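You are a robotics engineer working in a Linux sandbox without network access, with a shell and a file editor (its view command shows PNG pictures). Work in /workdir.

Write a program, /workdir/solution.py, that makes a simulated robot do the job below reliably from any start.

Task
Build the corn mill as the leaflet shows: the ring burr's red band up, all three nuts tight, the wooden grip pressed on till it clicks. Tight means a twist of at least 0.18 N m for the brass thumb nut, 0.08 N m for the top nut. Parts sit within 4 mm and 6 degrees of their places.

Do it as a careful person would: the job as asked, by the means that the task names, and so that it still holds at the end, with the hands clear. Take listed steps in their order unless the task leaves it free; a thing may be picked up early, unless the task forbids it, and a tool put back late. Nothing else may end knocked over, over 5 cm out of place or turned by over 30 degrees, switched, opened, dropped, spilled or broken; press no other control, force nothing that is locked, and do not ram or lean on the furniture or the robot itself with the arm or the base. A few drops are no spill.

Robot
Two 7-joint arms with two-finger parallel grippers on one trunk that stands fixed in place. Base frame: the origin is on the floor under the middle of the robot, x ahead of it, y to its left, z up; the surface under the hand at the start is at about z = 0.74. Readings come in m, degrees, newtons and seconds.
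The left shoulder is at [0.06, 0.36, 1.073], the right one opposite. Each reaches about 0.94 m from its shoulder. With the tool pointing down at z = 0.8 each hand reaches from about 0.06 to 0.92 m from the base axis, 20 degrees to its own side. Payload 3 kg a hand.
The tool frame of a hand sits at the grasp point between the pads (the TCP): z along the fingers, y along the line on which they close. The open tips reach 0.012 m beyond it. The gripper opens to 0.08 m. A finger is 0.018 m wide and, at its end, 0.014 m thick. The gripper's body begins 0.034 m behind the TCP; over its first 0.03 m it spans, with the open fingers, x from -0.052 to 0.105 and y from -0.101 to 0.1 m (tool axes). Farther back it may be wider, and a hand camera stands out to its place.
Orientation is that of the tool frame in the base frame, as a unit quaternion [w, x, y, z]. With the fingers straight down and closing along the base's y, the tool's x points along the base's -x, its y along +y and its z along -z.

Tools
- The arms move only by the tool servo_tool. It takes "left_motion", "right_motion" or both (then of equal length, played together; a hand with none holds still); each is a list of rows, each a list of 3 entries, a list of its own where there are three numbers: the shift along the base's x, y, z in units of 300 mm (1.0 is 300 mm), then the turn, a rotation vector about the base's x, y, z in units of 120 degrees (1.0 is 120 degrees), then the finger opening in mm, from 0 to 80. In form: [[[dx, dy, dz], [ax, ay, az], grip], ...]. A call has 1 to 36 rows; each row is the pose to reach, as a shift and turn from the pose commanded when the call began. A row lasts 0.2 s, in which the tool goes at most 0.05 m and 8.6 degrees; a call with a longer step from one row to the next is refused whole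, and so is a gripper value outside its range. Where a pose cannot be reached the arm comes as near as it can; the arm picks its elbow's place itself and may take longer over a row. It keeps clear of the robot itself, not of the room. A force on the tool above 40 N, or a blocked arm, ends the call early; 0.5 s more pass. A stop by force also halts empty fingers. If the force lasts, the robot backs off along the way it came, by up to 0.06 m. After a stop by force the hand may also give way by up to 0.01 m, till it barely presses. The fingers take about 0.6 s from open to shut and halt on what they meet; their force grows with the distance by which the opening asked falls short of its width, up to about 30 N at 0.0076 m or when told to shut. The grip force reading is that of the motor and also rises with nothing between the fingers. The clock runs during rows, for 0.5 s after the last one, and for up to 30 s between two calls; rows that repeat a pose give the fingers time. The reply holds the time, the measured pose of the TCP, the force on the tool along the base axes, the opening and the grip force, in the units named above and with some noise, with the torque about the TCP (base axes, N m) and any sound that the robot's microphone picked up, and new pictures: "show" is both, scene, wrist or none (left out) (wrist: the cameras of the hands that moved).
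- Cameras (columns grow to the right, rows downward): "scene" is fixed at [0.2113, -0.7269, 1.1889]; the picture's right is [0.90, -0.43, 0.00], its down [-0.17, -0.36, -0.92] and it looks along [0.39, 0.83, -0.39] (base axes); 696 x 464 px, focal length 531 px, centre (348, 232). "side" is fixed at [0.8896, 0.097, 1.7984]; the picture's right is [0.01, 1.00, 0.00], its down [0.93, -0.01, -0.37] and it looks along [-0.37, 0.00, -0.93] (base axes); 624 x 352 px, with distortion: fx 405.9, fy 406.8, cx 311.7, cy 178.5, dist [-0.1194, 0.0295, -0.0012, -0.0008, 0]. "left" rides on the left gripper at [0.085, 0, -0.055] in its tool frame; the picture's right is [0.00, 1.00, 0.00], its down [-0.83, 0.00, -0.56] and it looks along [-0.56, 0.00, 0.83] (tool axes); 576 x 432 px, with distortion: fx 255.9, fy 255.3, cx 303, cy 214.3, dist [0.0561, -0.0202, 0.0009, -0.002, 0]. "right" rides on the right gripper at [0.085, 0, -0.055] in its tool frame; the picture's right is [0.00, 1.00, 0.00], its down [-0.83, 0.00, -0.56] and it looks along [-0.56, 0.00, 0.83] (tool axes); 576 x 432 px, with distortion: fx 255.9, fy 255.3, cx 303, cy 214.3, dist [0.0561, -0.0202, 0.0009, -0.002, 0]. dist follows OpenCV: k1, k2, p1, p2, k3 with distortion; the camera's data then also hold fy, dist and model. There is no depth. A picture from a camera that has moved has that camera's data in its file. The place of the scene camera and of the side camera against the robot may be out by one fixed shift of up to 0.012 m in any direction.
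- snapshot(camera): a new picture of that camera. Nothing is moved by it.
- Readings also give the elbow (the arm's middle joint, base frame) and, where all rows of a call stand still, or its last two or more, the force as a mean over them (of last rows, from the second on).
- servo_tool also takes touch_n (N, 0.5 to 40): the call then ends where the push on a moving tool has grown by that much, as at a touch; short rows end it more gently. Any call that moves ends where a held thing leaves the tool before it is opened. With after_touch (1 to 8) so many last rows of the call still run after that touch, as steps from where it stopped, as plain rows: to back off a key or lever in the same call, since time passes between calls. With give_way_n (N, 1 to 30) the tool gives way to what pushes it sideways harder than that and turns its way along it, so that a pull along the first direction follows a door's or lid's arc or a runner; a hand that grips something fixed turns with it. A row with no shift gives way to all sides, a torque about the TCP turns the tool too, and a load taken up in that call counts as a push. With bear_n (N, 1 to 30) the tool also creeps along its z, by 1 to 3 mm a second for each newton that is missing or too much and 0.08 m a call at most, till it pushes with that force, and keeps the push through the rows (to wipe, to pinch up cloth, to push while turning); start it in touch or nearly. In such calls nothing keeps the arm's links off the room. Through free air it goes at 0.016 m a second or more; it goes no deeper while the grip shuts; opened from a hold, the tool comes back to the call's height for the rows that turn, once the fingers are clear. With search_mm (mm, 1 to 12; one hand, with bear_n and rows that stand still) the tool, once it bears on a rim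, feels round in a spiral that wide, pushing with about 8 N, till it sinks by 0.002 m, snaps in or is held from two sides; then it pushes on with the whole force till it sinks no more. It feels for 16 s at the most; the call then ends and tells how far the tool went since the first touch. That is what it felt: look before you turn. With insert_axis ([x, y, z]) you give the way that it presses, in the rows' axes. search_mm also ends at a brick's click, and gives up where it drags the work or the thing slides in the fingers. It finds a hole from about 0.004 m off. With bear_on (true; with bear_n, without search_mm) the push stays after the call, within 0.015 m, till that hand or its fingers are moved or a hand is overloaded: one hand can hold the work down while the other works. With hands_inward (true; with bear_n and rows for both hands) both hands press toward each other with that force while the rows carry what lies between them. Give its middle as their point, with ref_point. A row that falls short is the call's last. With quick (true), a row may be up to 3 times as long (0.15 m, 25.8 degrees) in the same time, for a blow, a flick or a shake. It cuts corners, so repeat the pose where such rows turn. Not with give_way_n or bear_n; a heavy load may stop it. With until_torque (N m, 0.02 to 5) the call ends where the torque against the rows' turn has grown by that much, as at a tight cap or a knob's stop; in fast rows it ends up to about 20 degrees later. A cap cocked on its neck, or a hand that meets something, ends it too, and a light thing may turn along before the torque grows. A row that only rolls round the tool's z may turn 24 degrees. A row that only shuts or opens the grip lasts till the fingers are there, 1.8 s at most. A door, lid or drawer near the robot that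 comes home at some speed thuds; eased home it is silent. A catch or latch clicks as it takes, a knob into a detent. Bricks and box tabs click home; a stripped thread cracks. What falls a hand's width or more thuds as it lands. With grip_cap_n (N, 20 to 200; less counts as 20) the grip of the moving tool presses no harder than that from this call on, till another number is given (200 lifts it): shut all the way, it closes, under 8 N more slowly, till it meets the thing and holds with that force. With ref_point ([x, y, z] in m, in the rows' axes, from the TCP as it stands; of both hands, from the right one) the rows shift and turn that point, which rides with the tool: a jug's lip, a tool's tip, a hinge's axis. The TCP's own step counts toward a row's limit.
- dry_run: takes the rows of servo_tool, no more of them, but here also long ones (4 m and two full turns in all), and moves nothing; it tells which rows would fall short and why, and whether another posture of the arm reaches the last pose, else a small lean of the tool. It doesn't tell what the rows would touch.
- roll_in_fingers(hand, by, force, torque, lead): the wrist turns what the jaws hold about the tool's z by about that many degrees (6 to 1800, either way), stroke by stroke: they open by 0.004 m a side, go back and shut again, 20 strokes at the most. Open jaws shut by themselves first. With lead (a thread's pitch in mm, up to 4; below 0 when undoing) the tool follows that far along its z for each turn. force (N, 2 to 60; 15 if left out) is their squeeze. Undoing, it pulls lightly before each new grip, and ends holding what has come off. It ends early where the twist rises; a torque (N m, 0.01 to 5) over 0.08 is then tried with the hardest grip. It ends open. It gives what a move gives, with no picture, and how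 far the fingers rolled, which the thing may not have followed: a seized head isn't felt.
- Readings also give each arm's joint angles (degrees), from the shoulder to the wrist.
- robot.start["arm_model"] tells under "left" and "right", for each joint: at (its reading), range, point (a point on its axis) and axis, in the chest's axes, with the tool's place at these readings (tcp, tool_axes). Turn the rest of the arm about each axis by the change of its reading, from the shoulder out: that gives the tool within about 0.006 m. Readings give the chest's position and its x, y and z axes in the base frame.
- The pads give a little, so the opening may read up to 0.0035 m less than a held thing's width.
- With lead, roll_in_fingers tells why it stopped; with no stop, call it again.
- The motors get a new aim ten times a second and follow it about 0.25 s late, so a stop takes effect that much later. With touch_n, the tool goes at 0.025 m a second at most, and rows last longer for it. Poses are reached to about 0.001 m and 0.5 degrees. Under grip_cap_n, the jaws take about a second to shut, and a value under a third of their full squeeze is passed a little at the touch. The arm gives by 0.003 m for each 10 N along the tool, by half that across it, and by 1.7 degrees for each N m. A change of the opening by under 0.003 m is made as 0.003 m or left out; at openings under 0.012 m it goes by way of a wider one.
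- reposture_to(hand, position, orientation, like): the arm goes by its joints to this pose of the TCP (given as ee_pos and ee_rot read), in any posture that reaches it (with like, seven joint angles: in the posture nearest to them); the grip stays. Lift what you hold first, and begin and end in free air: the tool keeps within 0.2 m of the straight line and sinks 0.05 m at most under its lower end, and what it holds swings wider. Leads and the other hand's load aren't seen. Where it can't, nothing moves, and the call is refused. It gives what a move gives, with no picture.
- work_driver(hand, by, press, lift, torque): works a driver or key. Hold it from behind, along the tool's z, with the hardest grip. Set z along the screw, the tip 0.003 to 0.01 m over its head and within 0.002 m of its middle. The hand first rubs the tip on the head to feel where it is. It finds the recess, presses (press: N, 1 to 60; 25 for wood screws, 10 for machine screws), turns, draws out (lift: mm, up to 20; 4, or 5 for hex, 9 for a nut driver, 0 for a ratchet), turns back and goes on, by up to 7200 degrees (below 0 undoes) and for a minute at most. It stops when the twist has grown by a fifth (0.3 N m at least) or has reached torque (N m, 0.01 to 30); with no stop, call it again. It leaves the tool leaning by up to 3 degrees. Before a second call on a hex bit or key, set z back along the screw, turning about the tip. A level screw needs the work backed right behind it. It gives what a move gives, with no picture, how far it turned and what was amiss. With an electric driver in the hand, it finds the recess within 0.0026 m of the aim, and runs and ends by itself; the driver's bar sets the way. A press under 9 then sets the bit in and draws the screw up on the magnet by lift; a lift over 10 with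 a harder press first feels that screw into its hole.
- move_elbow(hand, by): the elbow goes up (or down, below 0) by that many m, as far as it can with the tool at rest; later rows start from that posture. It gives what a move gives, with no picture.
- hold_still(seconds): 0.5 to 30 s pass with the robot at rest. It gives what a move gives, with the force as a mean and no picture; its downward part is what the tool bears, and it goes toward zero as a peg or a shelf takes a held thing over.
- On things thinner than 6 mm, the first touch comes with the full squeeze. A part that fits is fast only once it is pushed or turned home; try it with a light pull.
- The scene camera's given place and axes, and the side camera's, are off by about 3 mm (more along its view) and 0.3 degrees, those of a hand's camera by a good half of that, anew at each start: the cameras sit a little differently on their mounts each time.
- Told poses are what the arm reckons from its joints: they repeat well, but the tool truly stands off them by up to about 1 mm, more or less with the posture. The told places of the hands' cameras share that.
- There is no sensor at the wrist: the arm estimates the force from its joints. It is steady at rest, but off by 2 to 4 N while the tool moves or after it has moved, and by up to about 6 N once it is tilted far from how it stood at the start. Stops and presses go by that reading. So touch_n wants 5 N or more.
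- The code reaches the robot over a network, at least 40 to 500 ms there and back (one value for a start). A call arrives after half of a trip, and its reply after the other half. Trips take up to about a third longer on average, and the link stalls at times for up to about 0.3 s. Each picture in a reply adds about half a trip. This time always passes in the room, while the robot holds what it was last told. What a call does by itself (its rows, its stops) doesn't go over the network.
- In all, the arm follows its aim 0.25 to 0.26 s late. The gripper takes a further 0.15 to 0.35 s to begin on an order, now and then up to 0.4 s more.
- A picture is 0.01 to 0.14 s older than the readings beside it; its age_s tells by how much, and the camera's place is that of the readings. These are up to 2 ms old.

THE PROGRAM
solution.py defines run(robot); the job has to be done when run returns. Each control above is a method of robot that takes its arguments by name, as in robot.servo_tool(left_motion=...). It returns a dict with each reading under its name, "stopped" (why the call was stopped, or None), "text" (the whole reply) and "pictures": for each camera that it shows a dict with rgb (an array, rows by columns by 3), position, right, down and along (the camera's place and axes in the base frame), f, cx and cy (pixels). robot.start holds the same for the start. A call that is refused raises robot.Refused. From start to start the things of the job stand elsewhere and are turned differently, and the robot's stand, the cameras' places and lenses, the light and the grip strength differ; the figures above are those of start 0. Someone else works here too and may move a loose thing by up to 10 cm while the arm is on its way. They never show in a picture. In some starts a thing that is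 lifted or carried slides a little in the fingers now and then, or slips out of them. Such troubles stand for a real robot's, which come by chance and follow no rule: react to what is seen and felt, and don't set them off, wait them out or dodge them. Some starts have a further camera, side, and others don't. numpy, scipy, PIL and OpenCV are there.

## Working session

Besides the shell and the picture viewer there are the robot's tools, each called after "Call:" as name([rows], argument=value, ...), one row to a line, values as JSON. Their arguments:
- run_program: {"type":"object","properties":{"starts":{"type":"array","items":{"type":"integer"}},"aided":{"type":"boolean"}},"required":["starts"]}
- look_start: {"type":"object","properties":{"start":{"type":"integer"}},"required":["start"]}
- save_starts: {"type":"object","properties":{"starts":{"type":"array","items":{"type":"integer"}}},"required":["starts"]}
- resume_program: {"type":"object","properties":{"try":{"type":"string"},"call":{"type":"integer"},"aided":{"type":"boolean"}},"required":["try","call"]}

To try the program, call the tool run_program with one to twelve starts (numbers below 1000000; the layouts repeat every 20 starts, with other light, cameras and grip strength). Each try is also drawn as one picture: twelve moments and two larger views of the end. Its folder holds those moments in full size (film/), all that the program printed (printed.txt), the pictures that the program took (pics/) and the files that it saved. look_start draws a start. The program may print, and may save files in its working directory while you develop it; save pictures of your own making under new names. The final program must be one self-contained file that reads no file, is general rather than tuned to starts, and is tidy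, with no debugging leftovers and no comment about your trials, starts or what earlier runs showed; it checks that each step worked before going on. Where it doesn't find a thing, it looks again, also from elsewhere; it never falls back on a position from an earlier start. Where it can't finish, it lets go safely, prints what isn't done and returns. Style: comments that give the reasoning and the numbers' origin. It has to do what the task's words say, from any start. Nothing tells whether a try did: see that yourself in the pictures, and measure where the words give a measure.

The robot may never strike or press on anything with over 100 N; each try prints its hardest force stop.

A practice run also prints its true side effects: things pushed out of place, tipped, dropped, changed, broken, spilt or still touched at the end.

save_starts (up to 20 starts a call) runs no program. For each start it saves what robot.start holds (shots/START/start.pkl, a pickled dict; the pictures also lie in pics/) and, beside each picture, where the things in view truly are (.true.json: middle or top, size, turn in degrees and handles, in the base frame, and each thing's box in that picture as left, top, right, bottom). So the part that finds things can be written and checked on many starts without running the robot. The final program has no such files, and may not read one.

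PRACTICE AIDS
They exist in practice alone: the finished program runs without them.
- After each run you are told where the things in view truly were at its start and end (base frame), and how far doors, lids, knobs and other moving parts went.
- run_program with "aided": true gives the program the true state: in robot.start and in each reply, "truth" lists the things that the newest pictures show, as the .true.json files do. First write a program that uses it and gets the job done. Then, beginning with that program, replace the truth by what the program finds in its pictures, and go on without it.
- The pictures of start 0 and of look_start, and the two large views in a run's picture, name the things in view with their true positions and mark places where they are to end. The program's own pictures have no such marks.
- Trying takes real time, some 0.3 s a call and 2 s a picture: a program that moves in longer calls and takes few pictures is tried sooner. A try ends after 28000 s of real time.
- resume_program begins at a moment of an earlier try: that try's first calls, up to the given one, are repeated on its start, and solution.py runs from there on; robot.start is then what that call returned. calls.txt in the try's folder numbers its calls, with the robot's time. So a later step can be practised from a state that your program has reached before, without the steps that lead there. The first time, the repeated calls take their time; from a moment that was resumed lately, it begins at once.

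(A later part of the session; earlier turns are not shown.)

View /workdir/start0/pics/000_scene.png

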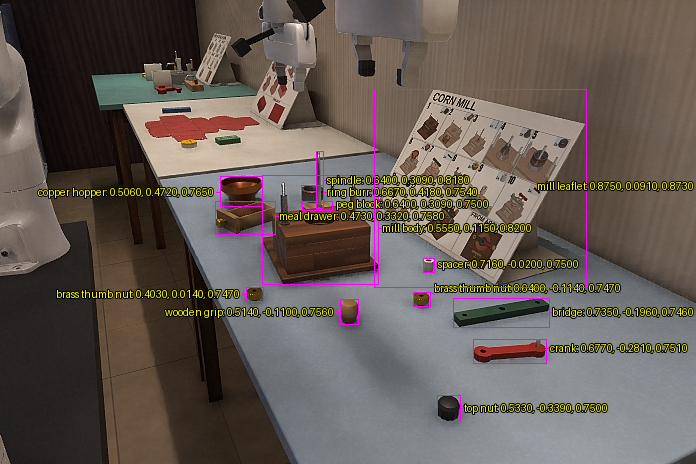

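View /workdir/v/leaf0.png

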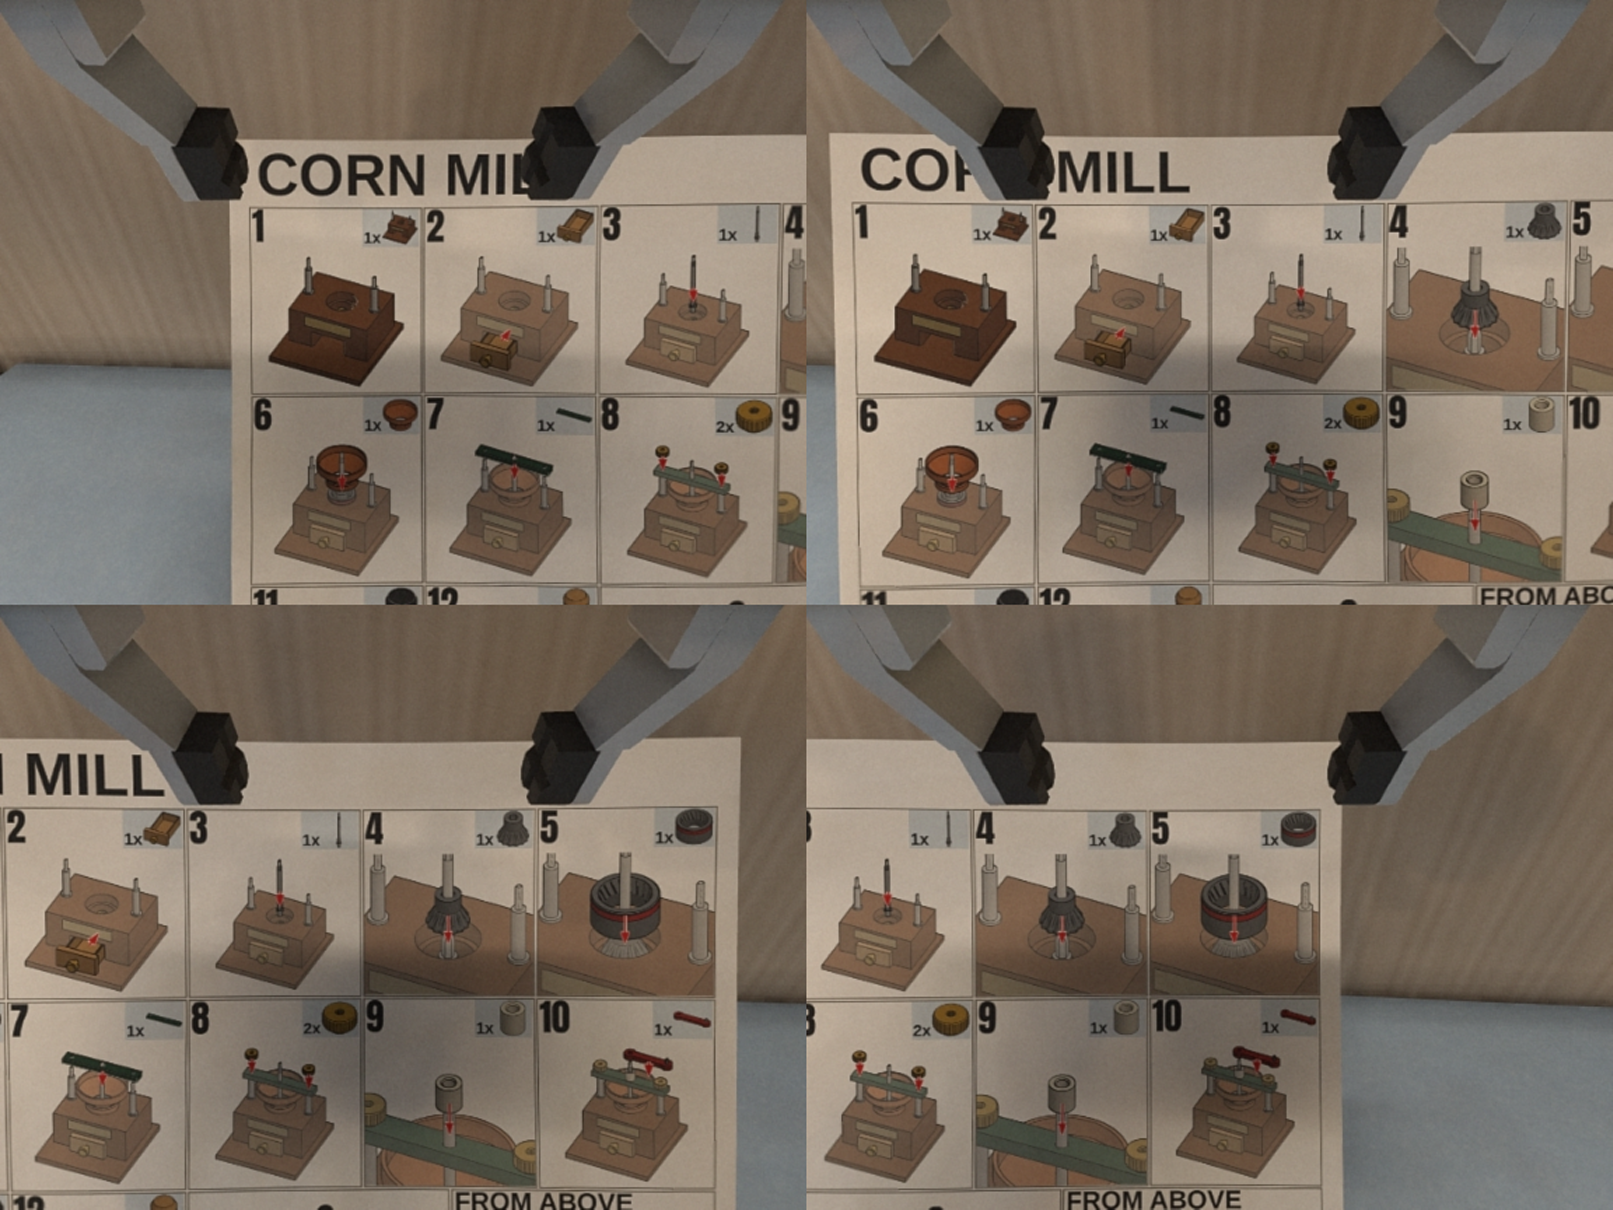

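```bash
cd /workdir && cat dev/short.py; python dev/short.py runs/008_start0/notes.txt | tail -60 | cut -c1-260
```

```text
import sys,re
for l in open(sys.argv[1]):
    l=l.rstrip().replace('np.float64','').replace('array','')
    l=re.sub(r'\[\s+','[',l); l=re.sub(r'\s+\]',']',l); l=re.sub(r'  +',' ',l)
    l=l.replace("stopped in row","STOP").replace("the force on the tool changed by as much as was asked; the commanded pose now lies on the row's line, as far along as the tool got","touch")
    if '-q' in sys.argv: l=re.sub(r' q \[.*?\]','',l); l=re.sub(r' T \[.*?\]','',l)
    print(l)
#270 servo right t 685.7 (1.8) p [0.5525 0.0931 0.9563] F [-0.3 -1.3 -1.6] T [0.13 -0.13 -0.01] w 18.2 30.2 q [45 28 -3 97 1 55 48]
 LOOK 101 entry spacer [0.553, 0.093, 0.949] in body [-0.3 -0.4 199.] yaw -1 tilt 1 [0.939, 0.959]
#272 servo right {'touch_n': 6} t 688.2 (4.6) p [0.553 0.0927 0.9361] F [-1.3 -1.8 -1.9] T [0.23 -0.11 0.03] w 18.2 29.9 q [45 29 -3 98 2 53 48]
 short by 0.1
 LOOK 102 entered spacer [0.553, 0.093, 0.929] in body [-0.3 -0.4 179.] yaw -1 tilt 1 [0.919, 0.939]
 LOOK 102 entered spindle [0.552, 0.093, 0.862] in body [0.7 -0.3 50.] yaw 61 tilt 0 [0.79, 0.933]
#274 servo right t 689.6 (2.5) p [0.5524 0.0929 0.9343] F [-0.9 -1.5 -1.6] T [0.2 0.03 -0.03] w 18.2 29.8 q [45 29 -3 98 2 52 48]
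#275 servo right {'touch_n': 6} t 692.3 (6.6) p [0.5526 0.0923 0.9068] F [-1.8 -2.8 3.5] T [0.23 -0.04 -0.01] w 18.2 30.4 q [45 31 -2 99 2 49 47]
 short by 1.3
 LOOK 103 placed spacer [0.553, 0.092, 0.9] in body [-0.4 0.6 150.] yaw -0 tilt 0 [0.89, 0.91]
#277 servo right t 694.2 (4.3) p [0.5526 0.0922 0.9048] F [-0.8 -1.7 -0.6] T [0.12 -0.15 0.09] w 27.3 0.2 q [45 32 -2 99 2 49 47]
 LOOK 104 released spacer [0.552, 0.092, 0.9] in body [0.6 0.7 150.] yaw -0 tilt 0 [0.89, 0.91]
#279 servo right t 696.0 (2.5) p [0.5525 0.0922 0.9551] F [-1. -1.9 -2.1] T [0.18 -0.01 -0.14] w 27.3 0.2 q [45 27 -2 98 1 55 48]
 LOOK 105 after spacer [0.552, 0.092, 0.9] in body [0.6 0.7 150.] yaw -0 tilt 0 [0.89, 0.91]
 LOOK 105 after mill body [0.554, 0.115, 0.82] in body [0.6 0.1 0.] yaw 1 tilt 0 [0.74, 0.901]
 LOOK 105 after spindle [0.552, 0.093, 0.862] in body [0.7 -0.3 50.] yaw 61 tilt 0 [0.79, 0.933]
===== crank call 280
PLAN crank 0.5s ((0.4), 'right', 0, 0, ([6., 34., 1., 112., -1., 34., 26.]), 0, ([44., 23., 0., 102., -0., 55., -129.]))
#281 servo right t 698.0 (2.2) p [0.5525 0.0922 0.9549] F [-1.1 -1.9 -2.] T [0.19 -0.02 -0.13] w 30.4 0.0 q [45 27 -2 98 1 55 48]
route 2 hops 0.2s
#282 repos right t 699.7 (1.9) p [0.6486 -0.0881 0.9909] F [0. -1.2 -2.] T [0.16 0.05 -0.13] w 30.4 0.1 q [26 21 -1 102 0 57 36]
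#283 repos right t 701.1 (1.5) p [0.6713 -0.2796 0.814] F [0.5 -0.9 -1.9] T [0.11 0.12 -0.11] w 30.4 0.1 q [7 33 1 112 -1 34 26]
 LOOK 106 hover crank [0.677, -0.281, 0.751] in body [-125.6 350.7 0.] yaw 168 tilt 0 [0.74, 0.762]
#285 servo right t 702.6 (1.7) p [0.6712 -0.2791 0.7809] F [-0.4 -0.1 -0.2] T [0.06 0.06 -0.02] w 30.4 0.1 q [7 38 1 111 -1 32 26]
 LOOK 107 near crank [0.677, -0.281, 0.751] in body [-125.6 350.7 0.] yaw 168 tilt 0 [0.74, 0.762]
#287 servo right {'touch_n': 8} t 704.9 (2.2) p [0.6714 -0.2792 0.754] F [-1.1 -1.1 -0.4] T [0.18 -0.16 -0.1] w 30.4 0.0 q [7 41 0 110 -1 29 26]
#288 servo right t 705.8 (0.8) p [0.6714 -0.2789 0.7531] F [-1.4 -0.8 -0.5] T [0.15 -0.14 -0.05] w 30.4 0.0 q [6 41 1 110 -1 29 26]
#289 servo right t 707.2 (1.9) p [0.6713 -0.279 0.7529] F [-1.5 -0.9 -0.6] T [0.13 -0.16 -0.07] w 15.3 30.5 q [7 41 1 110 -1 29 26]
 LOOK 108 gripped crank [0.677, -0.281, 0.751] in body [-125.6 350.7 0.] yaw 168 tilt 0 [0.74, 0.762]
#291 servo right t 709.1 (3.5) p [0.6717 -0.2786 0.8035] F [0.1 -0.9 -1.8] T [0.11 0.02 -0.14] w 15.3 30.4 q [7 35 1 112 -1 34 26]
 LOOK 109 lifted crank [0.678, -0.281, 0.798] in body [-126.5 350.6 45.] yaw 168 tilt 3 [0.785, 0.812]
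route 2 hops 0.4s
#293 repos right t 712.6 (6.2) p [0.6343 -0.0789 1.175] F [-1.3 -1.7 -2.] T [0.22 -0.15 -0.08] w 15.3 30.0 q [24 14 3 84 -1 81 -51]
#294 repos right t 715.3 (5.2) p [0.5205 0.0958 0.9715] F [0.4 -2.3 -1.2] T [0.29 -0.17 -0.1] w 15.3 30.4 q [42 23 3 102 -2 55 -128]
#295 servo right t 716.2 (2.0) p [0.5213 0.0959 0.9723] F [-0.3 -1.8 -1.8] T [0.06 -0.01 -0.09] w 15.3 30.0 q [42 23 3 102 -1 55 -129]
 LOOK 110 over crank [0.514, 0.097, 0.966] in body [0.9 -0.3 213.] yaw -0 tilt 3 [0.953, 0.98]
 LOOK 111 tip spindle [0.552, 0.093, 0.862] in body [0.7 -0.3 50.] yaw 61 tilt 0 [0.79, 0.933]
#298 servo right t 718.1 (1.7) p [0.521 0.0961 0.9524] F [-1.7 -2.6 -2.1] T [0.21 -0.18 -0.01] w 15.3 29.9 q [42 24 3 103 -2 52 -128]
#299 servo right t 718.9 (1.7) p [0.5206 0.0964 0.9515] F [-1.2 -2. -1.8] T [0.14 -0.11 -0.1] w 15.3 29.9 q [42 25 3 103 -2 53 -128]
 LOOK 112 entry crank [0.514, 0.097, 0.946] in body [0.9 -0.3 192.] yaw -0 tilt 3 [0.932, 0.96]
#301 servo right {'touch_n': 6} t 722.3 (7.7) p [0.5209 0.0958 0.9247] F [-0.7 -1.2 -0.4] T [0.12 0. 0.11] w 15.3 30.0 q [42 27 3 104 -2 50 -128] ["STOP 10 (right hand): touch"]
 short by 2.7
 LOOK 113 stuck crank [0.514, 0.097, 0.919] in body [0.9 -0.3 166.] yaw -0 tilt 3 [0.906, 0.933]
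#303 servo right {'bear_n': 9, 'search_mm': 4, 'insert_axis': [0, 0, -1]} t 739.9 (65.3) p [0.5187 0.0969 0.9239] F [4.3 -5.2 5.9] T [0.14 -0.1 0.03] w 15.3 29.7 q [40 26 5 104 -3 49 -126] ['the right tool went since the first touch: [-0.0021, 0.0004, -0.0006]
 after search short by 1.9
#304 servo right {'touch_n': 6} t 740.8 (3.2) p [0.5188 0.0971 0.9239] F [3.3 -5.9 9.5] T [0.08 -0.05 0.09] w 15.3 30.1 q [40 26 5 104 -3 49 -126]
 short by 1.9
 LOOK 114 placed crank [0.512, 0.098, 0.918] in body [3. 0.2 164.] yaw -2 tilt 4 [0.904, 0.933]
#306 servo right t 742.9 (4.2) p [0.5189 0.0972 0.924] F [-0.9 -1.7 -2.3] T [0.26 -0.12 0.06] w 23.4 0.1 q [40 27 5 104 -3 49 -126]
 LOOK 115 released crank [0.512, 0.098, 0.919] in body [3. 0.2 164.] yaw -2 tilt 4 [0.904, 0.933]
#308 servo right t 744.8 (1.5) p [0.5151 0.0981 0.9671] F [-0.5 -1.1 -1.2] T [0.16 -0.13 -0.15] w 23.4 0.1 q [40 23 6 103 -3 54 -126]
 LOOK 116 after crank [0.512, 0.098, 0.919] in body [3. 0.2 164.] yaw -2 tilt 4 [0.904, 0.933]
 LOOK 116 after mill body [0.554, 0.115, 0.82] in body [1. 0.1 0.] yaw -0 tilt 0 [0.74, 0.901]
 LOOK 116 after spindle [0.552, 0.092, 0.862] in body [0.6 0.7 50.] yaw 59 tilt 0 [0.79, 0.933]
===== top nut call 309
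PLAN top nut 2.0s ((0.1), 'right', 0, 0, ([3., 16., -0., 142., 0., 22., -125.]), 0, ([42., 26., 1., 96., -0., 58., -131.]))
#310 servo right t 748.5 (3.4) p [0.515 0.098 0.9668] F [-0.4 -1.1 -0.7] T [0.14 -0.12 -0.17] w 39.5 0.1 q [40 23 6 103 -3 54 -126]
route 2 hops 0.3s
#311 repos right t 749.8 (1.6) p [0.5144 0.0973 1.0169] F [-0.7 -1.7 -0.3] T [0.1 -0.09 -0.15] w 39.5 0.0 q [39 20 6 101 -2 60 -126]
#312 repos right t 752.6 (2.4) p [0.5332 -0.3375 0.8217] F [-1.6 -1. -2.] T [0.09 -0.13 -0.04] w 39.5 0.1 q [2 16 1 142 -1 22 -125]
```

View /workdir/v/leaf1.png

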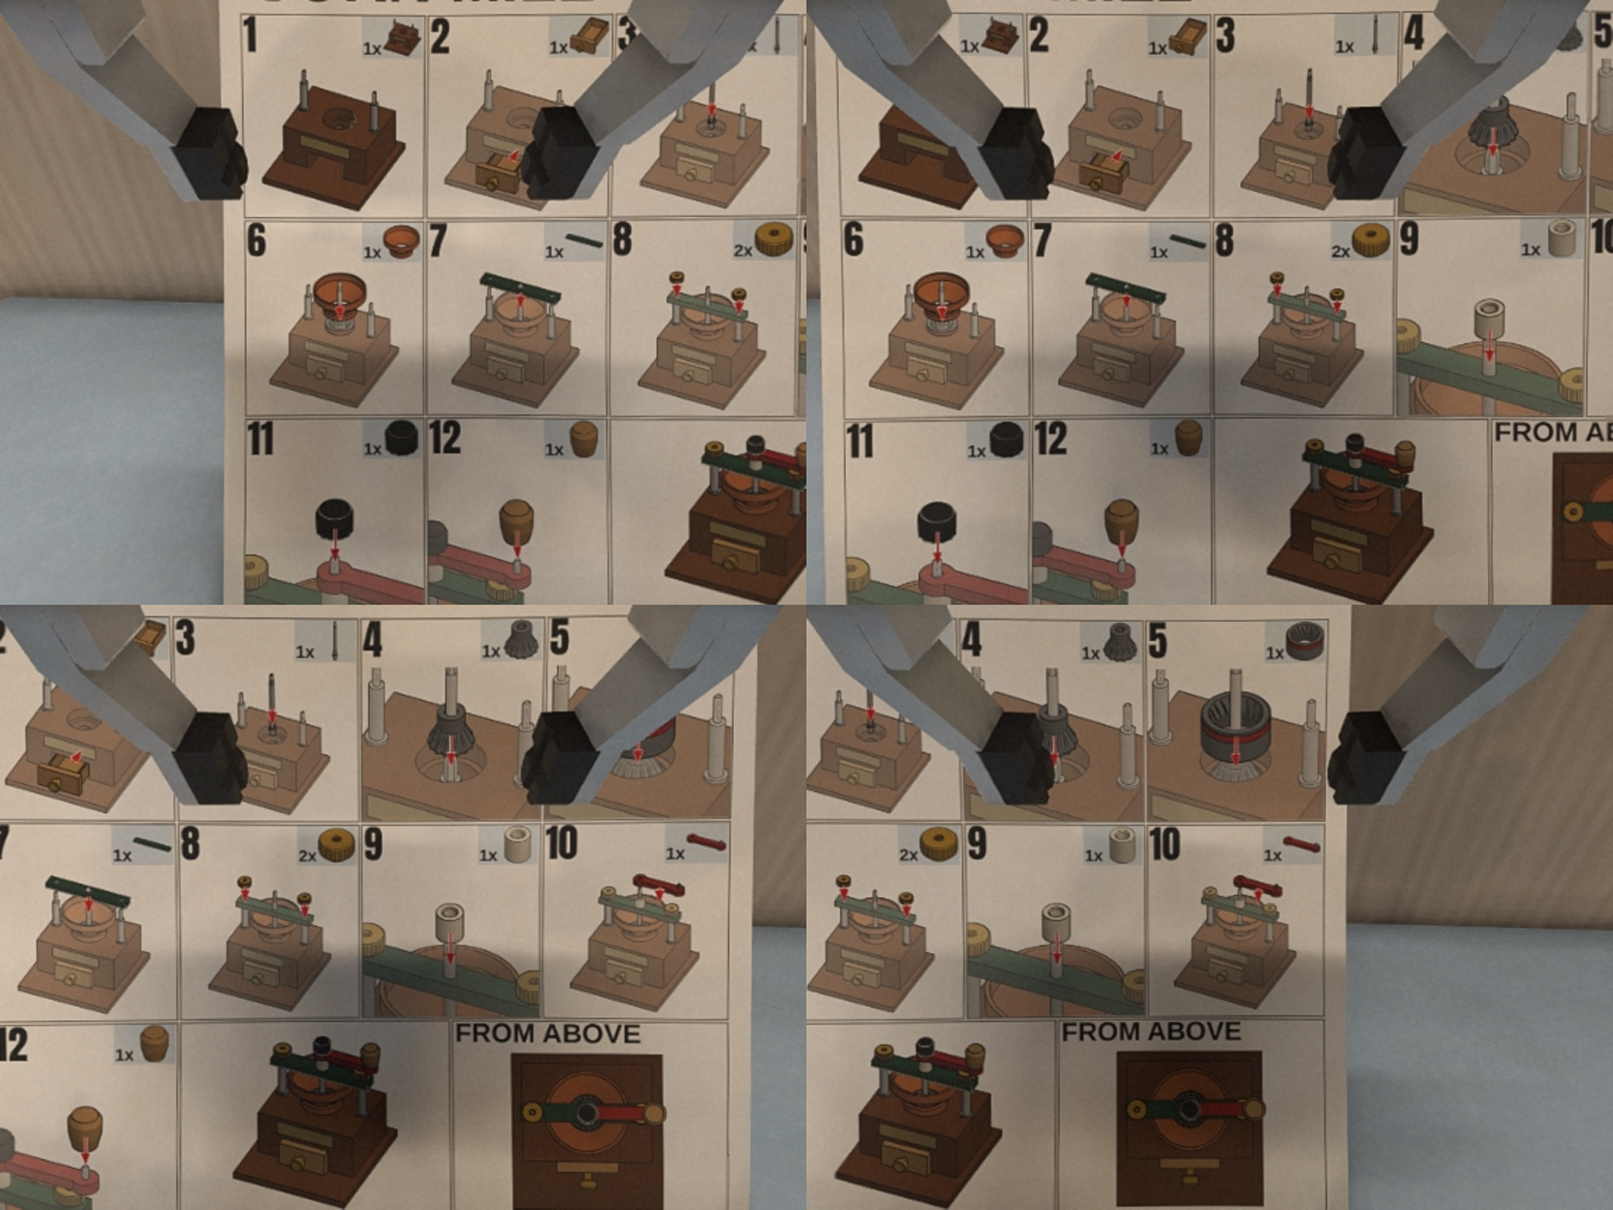

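```bash
cd /workdir && python dev/short.py runs/009_start103/notes.txt | grep -n "=====" ; python dev/short.py runs/009_start103/notes.txt | awk '/===== crank/,0' | cut -c1-300 | head -90
```

```text
17:===== meal drawer call 14
57:===== spindle call 49
90:===== cone burr call 74
125:===== ring burr call 100
163:===== copper hopper call 129
198:===== bridge call 155
```

```bash
cd /workdir && python dev/short.py runs/008_start0/notes.txt | awk '/===== top nut/,0' | cut -c1-330 | head -40; grep -l "===== top nut" runs/009*/notes.txt
```

```text
===== top nut call 309
PLAN top nut 2.0s ((0.1), 'right', 0, 0, ([3., 16., -0., 142., 0., 22., -125.]), 0, ([42., 26., 1., 96., -0., 58., -131.]))
#310 servo right t 748.5 (3.4) p [0.515 0.098 0.9668] F [-0.4 -1.1 -0.7] T [0.14 -0.12 -0.17] w 39.5 0.1 q [40 23 6 103 -3 54 -126]
route 2 hops 0.3s
#311 repos right t 749.8 (1.6) p [0.5144 0.0973 1.0169] F [-0.7 -1.7 -0.3] T [0.1 -0.09 -0.15] w 39.5 0.0 q [39 20 6 101 -2 60 -126]
#312 repos right t 752.6 (2.4) p [0.5332 -0.3375 0.8217] F [-1.6 -1. -2.] T [0.09 -0.13 -0.04] w 39.5 0.1 q [2 16 1 142 -1 22 -125]
runs/009_start101/notes.txt
runs/009_start124/notes.txt
runs/009_start135/notes.txt
runs/009_start169/notes.txt
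runs/009_start178/notes.txt
runs/009_start199/notes.txt
```

```bash
cd /workdir && python dev/short.py runs/009_start101/notes.txt | awk '/===== top nut/,0' | cut -c1-360 | sed -n 12,75p
```

```text
#266 servo left t 353.3 (1.6) p [0.609 -0.1603 0.7613] F [0.3 0.2 -0.7] T [-0.03 -0.01 -0.04] w 24.4 39.6 q [43 63 1 66 -1 52 12]
#267 servo left t 354.7 (2.2) p [0.6087 -0.159 0.8118] F [-0.3 0.9 -0.5] T [-0.1 -0.1 -0.03] w 24.4 38.8 q [42 56 1 70 -1 54 12]
 LOOK 83 lifted top nut [0.609, -0.158, 0.801] in body [162.3 131.4 51.] yaw -107 tilt 0 [0.791, 0.811]
route 2 hops 0.7s
#269 repos left t 356.5 (2.6) p [0.6082 -0.1587 0.9217] F [-2.1 1.6 -1.2] T [-0.21 -0.28 -0.12] w 24.4 39.3 q [42 47 2 70 -1 63 12]
#270 repos left t 358.8 (3.0) p [0.4804 0.0067 0.9802] F [-1.4 -0.4 -1.1] T [0.08 -0.3 -0.27] w 24.4 38.3 q [31 6 9 125 -2 49 -35]
#271 servo left t 359.6 (1.1) p [0.4806 0.0065 0.9801] F [0.8 0.7 -2.] T [-0.1 -0.06 -0.04] w 24.4 38.8 q [31 7 9 124 -1 49 -35]
 LOOK 84 over top nut [0.481, 0.008, 0.968] in body [-1.4 0.5 218.] yaw -151 tilt 0 [0.958, 0.978]
#273 servo left t 360.5 (1.0) p [0.4806 0.0062 0.9607] F [0.2 -0.8 0.5] T [0.02 -0.1 -0.07] w 24.4 38.8 q [31 8 9 125 -2 47 -35]
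#274 servo left t 361.2 (1.1) p [0.4804 0.0063 0.9607] F [0. -0.8 -0.5] T [0.09 -0.03 -0.04] w 24.4 39.0 q [31 8 9 126 -2 46 -34]
 LOOK 85 entry top nut [0.48, 0.008, 0.949] in body [-1.4 -0.5 199.] yaw -150 tilt 1 [0.939, 0.959]
#276 servo left {'touch_n': 5} t 364.3 (4.9) p [0.4802 0.0068 0.9486] F [-1. 0. 0.] T [0.06 -0.1 -0.12] w 24.4 39.6 q [31 9 9 126 -2 44 -34] ["STOP 12 (left hand): touch"]
 short by 6.6
 LOOK 86 touch top nut [0.48, 0.008, 0.937] in body [-1.4 -0.5 186.] yaw -151 tilt 1 [0.926, 0.947]
#278 roll_ left {'by': 450, 'lead': 1.0, 'torque': 0.12} t 394.2 (43.7) p [0.4805 0.0069 0.9478] F [-0.6 0.9 0.1] T [-0.18 -0.16 -0.25] w 38.6 0.0 q [17 10 23 126 -5 44 -122] ['fingers rolled: 450.0', 'strokes: 4']
 LOOK 87 rolled top nut [0.48, 0.009, 0.936] in body [-2.4 -0.5 186.] yaw 120 tilt 1 [0.926, 0.946]
 LOOK 87 rolled spindle [0.48, 0.008, 0.862] in body [-1.4 -0.5 50.] yaw -106 tilt 1 [0.79, 0.933]
 LOOK 87 rolled crank [0.468, 0.047, 0.915] in body [-4.2 -0.8 156.] yaw -161 tilt 10 [0.896, 0.935]
#280 roll_ left {'by': 450, 'lead': 1.0, 'torque': 0.12} t 433.5 (48.3) p [0.4806 0.0074 0.9467] F [-0.2 0.7 -0.8] T [-0.1 0.03 -0.1] w 38.6 0.0 q [21 10 19 126 -3 44 -34] ['fingers rolled: 450.0', 'strokes: 4']
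 LOOK 88 rolled top nut [0.479, 0.01, 0.935] in body [-3.4 -1.6 184.] yaw 32 tilt 1 [0.924, 0.945]
 LOOK 88 rolled spindle [0.48, 0.008, 0.862] in body [-1.4 -0.5 50.] yaw -106 tilt 1 [0.79, 0.933]
 LOOK 88 rolled crank [0.467, 0.048, 0.915] in body [-5.2 -1.8 155.] yaw -161 tilt 11 [0.895, 0.935]
#282 roll_ left {'by': 450, 'lead': 1.0, 'torque': 0.12} t 464.3 (47.0) p [0.4796 0.0087 0.9457] F [-0.2 -0.3 0.7] T [0.17 -0.08 -0.09] w 38.9 0.0 q [11 11 29 126 -6 44 -122] ['fingers rolled: 450.0', 'strokes: 4']
 LOOK 89 rolled top nut [0.479, 0.01, 0.933] in body [-3.4 -1.6 183.] yaw -57 tilt 1 [0.923, 0.944]
 LOOK 89 rolled spindle [0.48, 0.008, 0.862] in body [-1.4 -0.5 50.] yaw -107 tilt 1 [0.79, 0.933]
 LOOK 89 rolled crank [0.467, 0.048, 0.915] in body [-5. -2.5 155.] yaw -162 tilt 11 [0.895, 0.935]
#284 roll_ left {'by': 450, 'lead': 1.0, 'torque': 0.12} t 503.2 (53.8) p [0.4791 0.0083 0.9455] F [-2.3 0.8 -0.2] T [-0.19 -0.21 -0.05] w 38.6 0.1 q [18 10 22 126 -3 44 -34] ['fingers rolled: 450.0', 'strokes: 4']
 LOOK 90 rolled top nut [0.479, 0.01, 0.932] in body [-3.4 -1.6 182.] yaw -147 tilt 2 [0.922, 0.942]
 LOOK 90 rolled spindle [0.48, 0.008, 0.862] in body [-1.4 -0.5 50.] yaw -112 tilt 1 [0.79, 0.934]
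 LOOK 90 rolled crank [0.467, 0.048, 0.917] in body [-5. -2.5 159.] yaw -162 tilt 8 [0.899, 0.934]
#286 roll_ left {'by': 450, 'lead': 1.0, 'torque': 0.12} t 533.4 (42.7) p [0.4774 0.0088 0.9456] F [0.2 0.5 -0.6] T [-0.01 -0.09 -0.13] w 38.3 0.0 q [9 11 31 126 -6 45 -122] ['fingers rolled: 450.0', 'strokes: 4']
 LOOK 91 rolled top nut [0.479, 0.01, 0.931] in body [-3.4 -1.6 180.] yaw 122 tilt 2 [0.92, 0.941]
 LOOK 91 rolled spindle [0.48, 0.008, 0.862] in body [-1.4 -0.5 50.] yaw -120 tilt 2 [0.79, 0.934]
 LOOK 91 rolled crank [0.467, 0.047, 0.919] in body [-4. -2.5 165.] yaw -162 tilt 4 [0.905, 0.933]
#288 roll_ left {'by': 450, 'lead': 1.0, 'torque': 0.12} t 564.1 (40.6) p [0.4784 0.0079 0.9524] F [-1.3 0.4 -0.7] T [-0.07 -0.13 -0.12] w 0.0 0.1 q [9 10 31 126 -6 46 -120] ['fingers rolled: 205.0', 'strokes: 2', 'stopped: the grip shut on nothing']
 LOOK 92 rolled top nut [0.481, 0.01, 0.931] in body [-3.4 0.4 180.] yaw -111 tilt 1 [0.92, 0.941]
 LOOK 92 rolled spindle [0.481, 0.008, 0.862] in body [-1.4 0.5 50.] yaw 79 tilt 1 [0.79, 0.933]
 LOOK 92 rolled crank [0.468, 0.047, 0.919] in body [-4.5 -0.2 165.] yaw -160 tilt 4 [0.905, 0.933]
#290 roll_ left {'by': 450, 'lead': 1.0, 'torque': 0.12} t 566.3 (4.0) p [0.4784 0.0079 0.9524] F [-1.2 0.1 -1.] T [-0.05 -0.12 -0.12] w 0.0 0.0 q [9 10 31 126 -6 46 -120] ['fingers rolled: 0.0', 'strokes: 0', 'stopped: the jaws are shut, and hold nothing']
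 LOOK 93 rolled top nut [0.481, 0.01, 0.931] in body [-3.4 0.4 180.] yaw -111 tilt 1 [0.92, 0.941]
 LOOK 93 rolled spindle [0.481, 0.008, 0.862] in body [-1.4 0.5 50.] yaw 79 tilt 1 [0.79, 0.933]
 LOOK 93 rolled crank [0.468, 0.047, 0.919] in body [-4.5 -0.2 165.] yaw -160 tilt 4 [0.905, 0.933]
 LOOK 94 placed top nut [0.481, 0.01, 0.931] in body [-3.4 0.4 180.] yaw -111 tilt 1 [0.92, 0.941]
#293 servo left t 567.9 (1.7) p [0.4784 0.0079 0.9525] F [-1.3 0.3 -0.8] T [-0.08 -0.13 -0.11] w 33.0 0.0 q [9 10 31 126 -6 46 -120]
#294 servo left t 569.2 (0.9) p [0.4781 0.0079 1.0116] F [-1. 0.2 -0.2] T [-0.08 -0.16 0.] w 33.0 0.1 q [8 4 32 123 -2 54 -123]
 LOOK 95 after top nut [0.481, 0.01, 0.931] in body [-3.4 0.4 180.] yaw -111 tilt 1 [0.92, 0.941]
 LOOK 95 after mill body [0.458, 0.007, 0.82] in body [0. 0. 0.] yaw 0 tilt 0 [0.74, 0.901]
 LOOK 95 after spindle [0.481, 0.008, 0.862] in body [-1.4 0.5 50.] yaw 79 tilt 1 [0.79, 0.933]
 LOOK 96 crank crank [0.468, 0.047, 0.919] in body [-4.5 -0.2 165.] yaw -160 tilt 3 [0.905, 0.933]
===== wooden grip call 296
PLAN wooden grip 2.9s ((0.1), 'left', 0, 180, ([54., 39., 6., 100., -5., 41., -140.]), 75, ([35., -4., 0., 137., 0., 47., -141.]))
#297 servo left t 573.7 (2.4) p [0.4779 0.008 1.0116] F [-1.1 -0.1 0.] T [-0.03 -0.13 -0.04] w 42.2 0.1 q [8 4 32 123 -2 54 -123]
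route 2 hops 0.3s
#298 repos left t 575.6 (1.0) p [0.4602 -0.1099 1.0478] F [-1.3 0.6 -0.3] T [-0.14 -0.25 -0.14] w 42.2 0.1 q [29 14 21 105 -1 62 -132]
#299 repos left t 577.0 (0.8) p [0.4041 -0.2076 0.8277] F [-1.4 0.8 0.4] T [-0.17 -0.21 -0.01] w 42.2 0.1 q [53 39 6 100 -6 42 -139]
 LOOK 97 hover wooden grip [0.404, -0.208, 0.756] in body [215.9 -72.7 0.] yaw 69 tilt 0 [0.74, 0.773]
#301 servo left t 578.1 (0.6) p [0.4046 -0.2088 0.7962] F [-0.3 -0.3 0.2] T [0.01 -0.13 -0.16] w 42.2 0.1 q [53 42 6 99 -7 39 -139]
 LOOK 98 near wooden grip [0.404, -0.208, 0.756] in body [215.9 -72.7 0.] yaw 69 tilt 0 [0.74, 0.773]
#303 servo left {'touch_n': 8} t 580.0 (0.9) p [0.4036 -0.208 0.7677] F [-2.9 0.5 0.5] T [-0.09 -0.28 -0.04] w 42.2 0.0 q [53 46 6 99 -8 36 -139]
#304 servo left t 580.8 (0.6) p [0.4036 -0.2079 0.7679] F [-2.4 1.4 1.1] T [-0.1 -0.24 0.05] w 42.2 0.1 q [53 46 6 99 -7 36 -138]
#305 servo left t 582.2 (1.3) p [0.4036 -0.2079 0.7679] F [-2.3 1.4 1.2] T [-0.1 -0.24 0.05] w 26.4 39.8 q [53 46 6 99 -7 36 -138]
#306 servo left t 583.5 (1.6) p [0.4047 -0.2075 0.8183] F [-0.4 0. -2.1] T [0.02 -0.12 -0.18] w 26.4 38.9 q [52 40 8 100 -7 41 -139]
 LOOK 99 lifted wooden grip [0.405, -0.208, 0.807] in body [215.9 -71.7 50.] yaw 68 tilt 0 [0.79, 0.824]
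route 2 hops 0.5s
```

```bash
cd /workdir && for s in 124 135 169 178 199; do echo "--- $s"; python dev/short.py runs/009_start$s/notes.txt -q | awk '/===== top nut/,/===== wooden/' | grep -E "roll_|rolled|touch|TROUBLE" | sed -e 's/LOOK [0-9]* //' -e "s/{'by.*}//" -e 's/\[0\.[0-9]*, -\?0\.[0-9]*, 0\.[0-9]*\] in body//' | cut -c1-200 | head -34; done
```

```text
--- 124
#268 servo left {'touch_n': 8} t 362.9 (1.0) p [0.293 -0.1822 0.761] F [0.5 -0.9 1.1] w 38.7 0.1
#280 servo left {'touch_n': 5} t 375.7 (4.9) p [0.4808 0.0579 0.9479] F [0. -2.4 -1.6] w 24.5 31.1 ["STOP 12 (left hand): touch"]
 touch top nut  [1. 0.7 186.] yaw 60 tilt 1 [0.926, 0.947]
#282 roll_ left  t 405.9 (52.7) p [0.4795 0.0583 0.9471] F [1.5 -2.8 1.3] w 39.1 0.1 ['fingers rolled: 450.0', 'strokes: 4']
 rolled top nut  [-4. 0.2 186.] yaw -17 tilt 1 [0.926, 0.946]
 rolled spindle  [-2. 0.4 50.] yaw 139 tilt 1 [0.79, 0.933]
 rolled crank  [-5.4 -0.4 155.] yaw -159 tilt 11 [0.895, 0.935]
#284 roll_ left  t 444.0 (47.2) p [0.4787 0.0579 0.9464] F [-1.2 -1.5 1.1] w 39.1 0.1 ['fingers rolled: 450.0', 'strokes: 4']
 rolled top nut  [-2.1 1.4 184.] yaw -93 tilt 1 [0.924, 0.945]
 rolled spindle  [-1.1 1.5 50.] yaw 138 tilt 1 [0.79, 0.933]
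 rolled crank  [-3.5 0.8 156.] yaw -159 tilt 10 [0.896, 0.935]
#286 roll_ left  t 475.2 (48.7) p [0.479 0.0583 0.9442] F [-0.1 -2.1 -0.5] w 38.7 0.0 ['fingers rolled: 450.0', 'strokes: 4']
 rolled top nut  [-2.7 -2.7 183.] yaw -172 tilt 1 [0.923, 0.944]
 rolled spindle  [-1.9 -0.6 50.] yaw 137 tilt 1 [0.79, 0.933]
 rolled crank  [-4.8 -2.3 155.] yaw -162 tilt 11 [0.895, 0.935]
#288 roll_ left  t 513.9 (63.2) p [0.4791 0.0575 0.9433] F [-0.2 -0.7 2.] w 39.1 0.1 ['fingers rolled: 450.0', 'strokes: 4']
 rolled top nut  [-1. 0.5 182.] yaw 110 tilt 0 [0.922, 0.942]
 rolled spindle  [-1. 0.5 50.] yaw 133 tilt 0 [0.79, 0.933]
 rolled crank  [-2.4 -0.2 160.] yaw -159 tilt 7 [0.9, 0.934]
#290 roll_ left  t 545.5 (52.6) p [0.48 0.0578 0.942] F [-0.4 0.4 -0.8] w 39.7 0.0 ['fingers rolled: 450.0', 'strokes: 4']
 rolled top nut  [-3. 0.3 181.] yaw 29 tilt 1 [0.921, 0.941]
 rolled spindle  [-2. 0.4 50.] yaw 124 tilt 1 [0.79, 0.933]
 rolled crank  [-4.3 0. 165.] yaw -160 tilt 4 [0.905, 0.933]
#292 roll_ left  t 576.9 (60.2) p [0.4817 0.0584 0.9408] F [0.1 -2.5 -1.3] w 38.7 0.0 ['fingers rolled: 450.0', 'strokes: 4']
 rolled top nut  [0.8 2.7 180.] yaw -59 tilt 1 [0.92, 0.941]
 rolled spindle  [-0.1 1.6 50.] yaw 160 tilt 1 [0.79, 0.933]
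 rolled crank  [-0.8 1.6 169.] yaw -158 tilt 1 [0.909, 0.932]
#294 roll_ left  t 616.6 (63.8) p [0.4806 0.058 0.9399] F [0.2 -1.7 -1.3] w 38.7 0.0 ['fingers rolled: 450.0', 'strokes: 4']
 rolled top nut  [-0. 0.6 181.] yaw -152 tilt 0 [0.921, 0.941]
 rolled spindle  [-0. 0.6 50.] yaw 68 tilt 0 [0.79, 0.933]
 rolled crank  [-1.1 -0.3 167.] yaw -161 tilt 2 [0.907, 0.933]
--- 135
#266 servo left {'touch_n': 8} t 348.2 (1.0) p [0.3649 0.043 0.7627] F [1.3 -1.9 1.6] w 39.4 0.0 ['stops so far: 1, the hardest at 40 N']
#278 servo left {'touch_n': 5} t 360.7 (4.7) p [0.5517 0.0678 0.9481] F [-2.7 -0.8 1.7] w 24.9 27.4 ['stops so far: 1, the hardest at 40 N', "STOP 12 (left hand): touch"]
 touch top nut  [-0.2 -0.5 187.] yaw 60 tilt 0 [0.927, 0.947]
#280 roll_ left  t 390.0 (47.8) p [0.5512 0.0687 0.9475] F [-1.1 -1. 2.7] w 39.1 0.0 ['stops so far: 1, the hardest at 40 N', 'fingers rolled: 450.0', 'strokes: 4']
 rolled top nut  [-3.1 -0.6 185.] yaw -29 tilt 1 [0.925, 0.946]
 rolled spindle  [-1.2 -0.5 50.] yaw -165 tilt 1 [0.79, 0.933]
 rolled crank  [-4.5 -2.2 155.] yaw -161 tilt 11 [0.895, 0.935]
#282 roll_ left  t 427.8 (44.8) p [0.5514 0.0693 0.9457] F [-0.9 -0.7 2.8] w 39.1 0.1 ['stops so far: 1, the hardest at 40 N', 'fingers rolled: 450.0', 'strokes: 4']
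 rolled top nut  [-3.1 -0.6 184.] yaw -116 tilt 1 [0.924, 0.945]
 rolled spindle  [-1.2 -0.5 50.] yaw -166 tilt 1 [0.79, 0.933]
 rolled crank  [-4.5 -2.2 155.] yaw -161 tilt 11 [0.895, 0.935]
#284 roll_ left  t 458.0 (46.0) p [0.5511 0.0696 0.9438] F [0.5 -1.4 4.2] w 38.9 0.0 ['stops so far: 1, the hardest at 40 N', 'fingers rolled: 450.0', 'strokes: 4']
 rolled top nut  [-3.3 1.4 183.] yaw 161 tilt 1 [0.923, 0.944]
 rolled spindle  [-1.2 0.5 50.] yaw -163 tilt 1 [0.79, 0.933]
 rolled crank  [-5. 0. 156.] yaw -159 tilt 10 [0.896, 0.935]
#286 roll_ left  t 496.6 (60.0) p [0.5505 0.0694 0.9425] F [0.5 -2.2 2.] w 38.9 0.0 ['stops so far: 1, the hardest at 40 N', 'fingers rolled: 450.0', 'strokes: 4']
 rolled top nut  [-2. -2.6 182.] yaw 78 tilt 2 [0.922, 0.943]
 rolled spindle  [-1.1 -1.5 50.] yaw -168 tilt 2 [0.79, 0.934]
 rolled crank  [-4.3 -2.9 159.] yaw -162 tilt 8 [0.899, 0.934]
#288 roll_ left  t 526.5 (45.9) p [0.5508 0.0685 0.9414] F [-1. -1.3 2.8] w 38.9 0.0 ['stops so far: 1, the hardest at 40 N', 'fingers rolled: 450.0', 'strokes: 4']
 rolled top nut  [-2. -2.6 180.] yaw -9 tilt 1 [0.92, 0.941]
 rolled spindle  [-1.2 -0.5 50.] yaw -178 tilt 1 [0.79, 0.933]
 rolled crank  [-3.5 -2.2 165.] yaw -161 tilt 4 [0.905, 0.933]
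#290 roll_ left  t 565.2 (66.6) p [0.5512 0.0676 0.9409] F [0.2 -2.1 3.3] w 39.1 0.0 ['stops so far: 1, the hardest at 40 N', 'fingers rolled: 450.0', 'strokes: 4']
 rolled top nut  [-2.2 -0.6 180.] yaw -94 tilt 1 [0.92, 0.941]
 rolled spindle  [-1.2 -0.5 50.] yaw -174 tilt 1 [0.79, 0.933]
 rolled crank  [-3.8 -1.6 165.] yaw -160 tilt 3 [0.905, 0.933]
#292 roll_ left  t 595.0 (54.8) p [0.5513 0.0671 0.9413] F [0. -0.3 3.9] w 39.1 0.0 ['stops so far: 1, the hardest at 40 N', 'fingers rolled: 450.0', 'strokes: 4']
 rolled top nut  [-0.2 -0.5 181.] yaw 174 tilt 0 [0.921, 0.941]
 rolled spindle  [-0.2 0.5 50.] yaw 94 tilt 0 [0.79, 0.933]
 rolled crank  [-2. -0.8 166.] yaw -159 tilt 3 [0.906, 0.933]
--- 169
#280 servo left {'touch_n': 8} t 503.1 (1.1) p [0.3712 -0.31 0.7622] F [-0.3 -1.8 1.1] w 39.4 0.1 ['stops so far: 1, the hardest at 40 N']
#291 servo left {'touch_n': 5} t 519.2 (4.6) p [0.4695 0.024 0.9487] F [0.9 -1.9 0.4] w 24.8 34.2 ['stops so far: 1, the hardest at 40 N', "STOP 12 (left hand): touch"]
 touch top nut  [-0.2 0.5 187.] yaw -105 tilt 0 [0.927, 0.947]
#293 roll_ left  t 549.4 (47.5) p [0.4692 0.0253 0.9482] F [-0.6 -1.8 2.] w 39.1 0.1 ['stops so far: 1, the hardest at 40 N', 'fingers rolled: 450.0', 'strokes: 4']
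 rolled top nut  [-3.1 -1.6 185.] yaw 167 tilt 1 [0.925, 0.946]
 rolled spindle  [-2.2 -0.6 50.] yaw -46 tilt 1 [0.79, 0.933]
 rolled crank  [-4.4 -1.9 155.] yaw -162 tilt 11 [0.895, 0.935]
#295 roll_ left  t 580.5 (48.0) p [0.4693 0.0242 0.9476] F [-0.6 -1.4 0.4] w 38.7 0.2 ['stops so far: 1, the hardest at 40 N', 'fingers rolled: 450.0', 'strokes: 4']
 rolled top nut  [-2.1 -1.6 184.] yaw 82 tilt 1 [0.924, 0.945]
 rolled spindle  [-1.2 -0.5 50.] yaw -47 tilt 1 [0.79, 0.933]
 rolled crank  [-4.4 -1.9 155.] yaw -162 tilt 10 [0.895, 0.935]
#297 roll_ left  t 619.2 (53.0) p [0.469 0.0233 0.9464] F [1.3 -2. 1.8] w 38.7 0.2 ['stops so far: 1, the hardest at 40 N', 'fingers rolled: 450.0', 'strokes: 4']
 rolled top nut  [-3.1 -0.6 183.] yaw -2 tilt 1 [0.923, 0.944]
 rolled spindle  [-2.2 0.4 50.] yaw -46 tilt 1 [0.79, 0.933]
 rolled crank  [-4.4 -0.9 155.] yaw -162 tilt 10 [0.895, 0.935]
#299 roll_ left  t 650.0 (56.0) p [0.4685 0.0226 0.9461] F [-0.3 -2.6 0.3] w 38.7 0.0 ['stops so far: 1, the hardest at 40 N', 'fingers rolled: 450.0', 'strokes: 4']
 rolled top nut  [-3.3 1.4 182.] yaw -90 tilt 1 [0.922, 0.942]
 rolled spindle  [-2.2 0.4 50.] yaw -51 tilt 1 [0.79, 0.933]
 rolled crank  [-4.9 0.4 160.] yaw -160 tilt 7 [0.9, 0.934]
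#301 roll_ left  t 690.4 (62.1) p [0.4691 0.0225 0.9449] F [-0.7 -2.8 1.7] w 38.7 0.2 ['stops so far: 1, the hardest at 40 N', 'fingers rolled: 450.0', 'strokes: 4']
 rolled top nut  [-2.3 1.4 181.] yaw -178 tilt 1 [0.921, 0.941]
 rolled spindle  [-1.3 1.5 50.] yaw -58 tilt 1 [0.79, 0.933]
 rolled crank  [-2.9 1.5 166.] yaw -160 tilt 3 [0.906, 0.933]
#303 roll_ left  t 721.4 (52.5) p [0.4685 0.0221 0.9443] F [-0.8 -1.5 1.2] w 38.7 0.0 ['stops so far: 1, the hardest at 40 N', 'fingers rolled: 450.0', 'strokes: 4']
 rolled top nut  [-2.3 1.4 180.] yaw 91 tilt 1 [0.92, 0.941]
 rolled spindle  [-1.3 1.5 50.] yaw -67 tilt 1 [0.79, 0.933]
 rolled crank  [-2.9 1.5 168.] yaw -160 tilt 1 [0.908, 0.933]
#305 roll_ left  t 761.0 (65.5) p [0.4687 0.0226 0.9451] F [1.3 -0.9 -0.4] w 38.7 0.1 ['stops so far: 1, the hardest at 40 N', 'fingers rolled: 450.0', 'strokes: 4']
 rolled top nut  [-0.3 2.5 180.] yaw -0 tilt 1 [0.92, 0.941]
 rolled spindle  [-0.3 1.5 50.] yaw -156 tilt 1 [0.79, 0.933]
 rolled crank  [-1.9 1.5 167.] yaw -160 tilt 2 [0.907, 0.933]
--- 178
#288 servo left {'touch_n': 8} t 527.9 (2.9) p [0.4954 -0.0648 0.79] F [-1.1 1. 1.4] w 38.5 0.1 ['stops so far: 1, the hardest at 43 N', "STOP 3 (left hand): touch"]
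TROUBLE lost top nut
--- 199
#270 servo left {'touch_n': 8} t 358.9 (1.1) p [0.2865 -0.1665 0.7627] F [-0.8 -0.1 2.] w 39.4 0.0
#282 servo left {'touch_n': 5} t 372.9 (4.6) p [0.4692 0.0755 0.9479] F [-1.2 -0.1 1.5] w 25.0 42.2 ["STOP 12 (left hand): touch"]
 touch top nut  [-0.5 0.3 187.] yaw -180 tilt 0 [0.927, 0.947]
#284 roll_ left  t 404.4 (42.2) p [0.469 0.0756 0.9472] F [0. -0.1 0.6] w 39.0 0.0 ['fingers rolled: 450.0', 'strokes: 4']
 rolled top nut  [-1.7 -0.4 186.] yaw 91 tilt 1 [0.926, 0.946]
 rolled spindle  [-0.7 -0.7 50.] yaw 135 tilt 1 [0.79, 0.933]
 rolled crank  [-3.1 -1.4 156.] yaw -161 tilt 10 [0.896, 0.935]
#286 roll_ left  t 444.5 (47.4) p [0.469 0.0762 0.9459] F [0. -0.5 0.3] w 39.0 0.1 ['fingers rolled: 450.0', 'strokes: 4']
 rolled top nut  [-2.9 -1.2 184.] yaw 4 tilt 1 [0.924, 0.945]
 rolled spindle  [-1.7 -0.4 50.] yaw 135 tilt 1 [0.79, 0.933]
 rolled crank  [-4.1 -1.2 156.] yaw -161 tilt 10 [0.896, 0.935]
#288 roll_ left  t 477.6 (40.9) p [0.4698 0.0761 0.9451] F [1. -0.6 0.] w 39.0 0.0 ['fingers rolled: 450.0', 'strokes: 4']
 rolled top nut  [-2.7 -0.2 183.] yaw -82 tilt 1 [0.923, 0.944]
 rolled spindle  [-1.7 -0.4 50.] yaw 135 tilt 1 [0.79, 0.933]
 rolled crank  [-4.3 -0.6 156.] yaw -160 tilt 10 [0.896, 0.935]
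#290 roll_ left  t 517.4 (55.5) p [0.4703 0.076 0.9441] F [-0.3 -0.3 0.2] w 38.7 0.1 ['fingers rolled: 450.0', 'strokes: 4']
 rolled top nut  [-2.4 0.8 182.] yaw -168 tilt 1 [0.922, 0.942]
 rolled spindle  [-1.5 0.5 50.] yaw 131 tilt 1 [0.79, 0.933]
 rolled crank  [-4.3 -0.6 160.] yaw -160 tilt 7 [0.9, 0.934]
#292 roll_ left  t 548.4 (48.0) p [0.4691 0.0763 0.9435] F [0.1 -1.1 0.2] w 38.7 0.0 ['fingers rolled: 450.0', 'strokes: 4']
 rolled top nut  [-1.5 0.5 181.] yaw 105 tilt 1 [0.921, 0.941]
 rolled spindle  [-0.5 0.3 50.] yaw 123 tilt 1 [0.79, 0.933]
 rolled crank  [-3.1 0.2 166.] yaw -160 tilt 3 [0.906, 0.933]
#294 roll_ left  t 588.8 (59.6) p [0.4675 0.0761 0.9432] F [-0.2 -2. -0.9] w 38.7 0.1 ['fingers rolled: 450.0', 'strokes: 4']
 rolled top nut  [-2.9 -1.2 180.] yaw 14 tilt 1 [0.92, 0.941]
 rolled spindle  [-1.7 -0.4 50.] yaw 115 tilt 1 [0.79, 0.933]
 rolled crank  [-4.1 -1.2 167.] yaw -161 tilt 2 [0.907, 0.933]
#296 roll_ left  t 620.3 (56.3) p [0.4666 0.0753 0.9431] F [-0.2 -0.7 -0.6] w 38.7 0.1 ['fingers rolled: 450.0', 'strokes: 4']
 rolled top nut  [-2. -1.4 180.] yaw -77 tilt 1 [0.92, 0.941]
 rolled spindle  [-0.7 -0.7 50.] yaw 24 tilt 1 [0.79, 0.933]
 rolled crank  [-2.9 -2.1 166.] yaw -162 tilt 3 [0.906, 0.933]
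```

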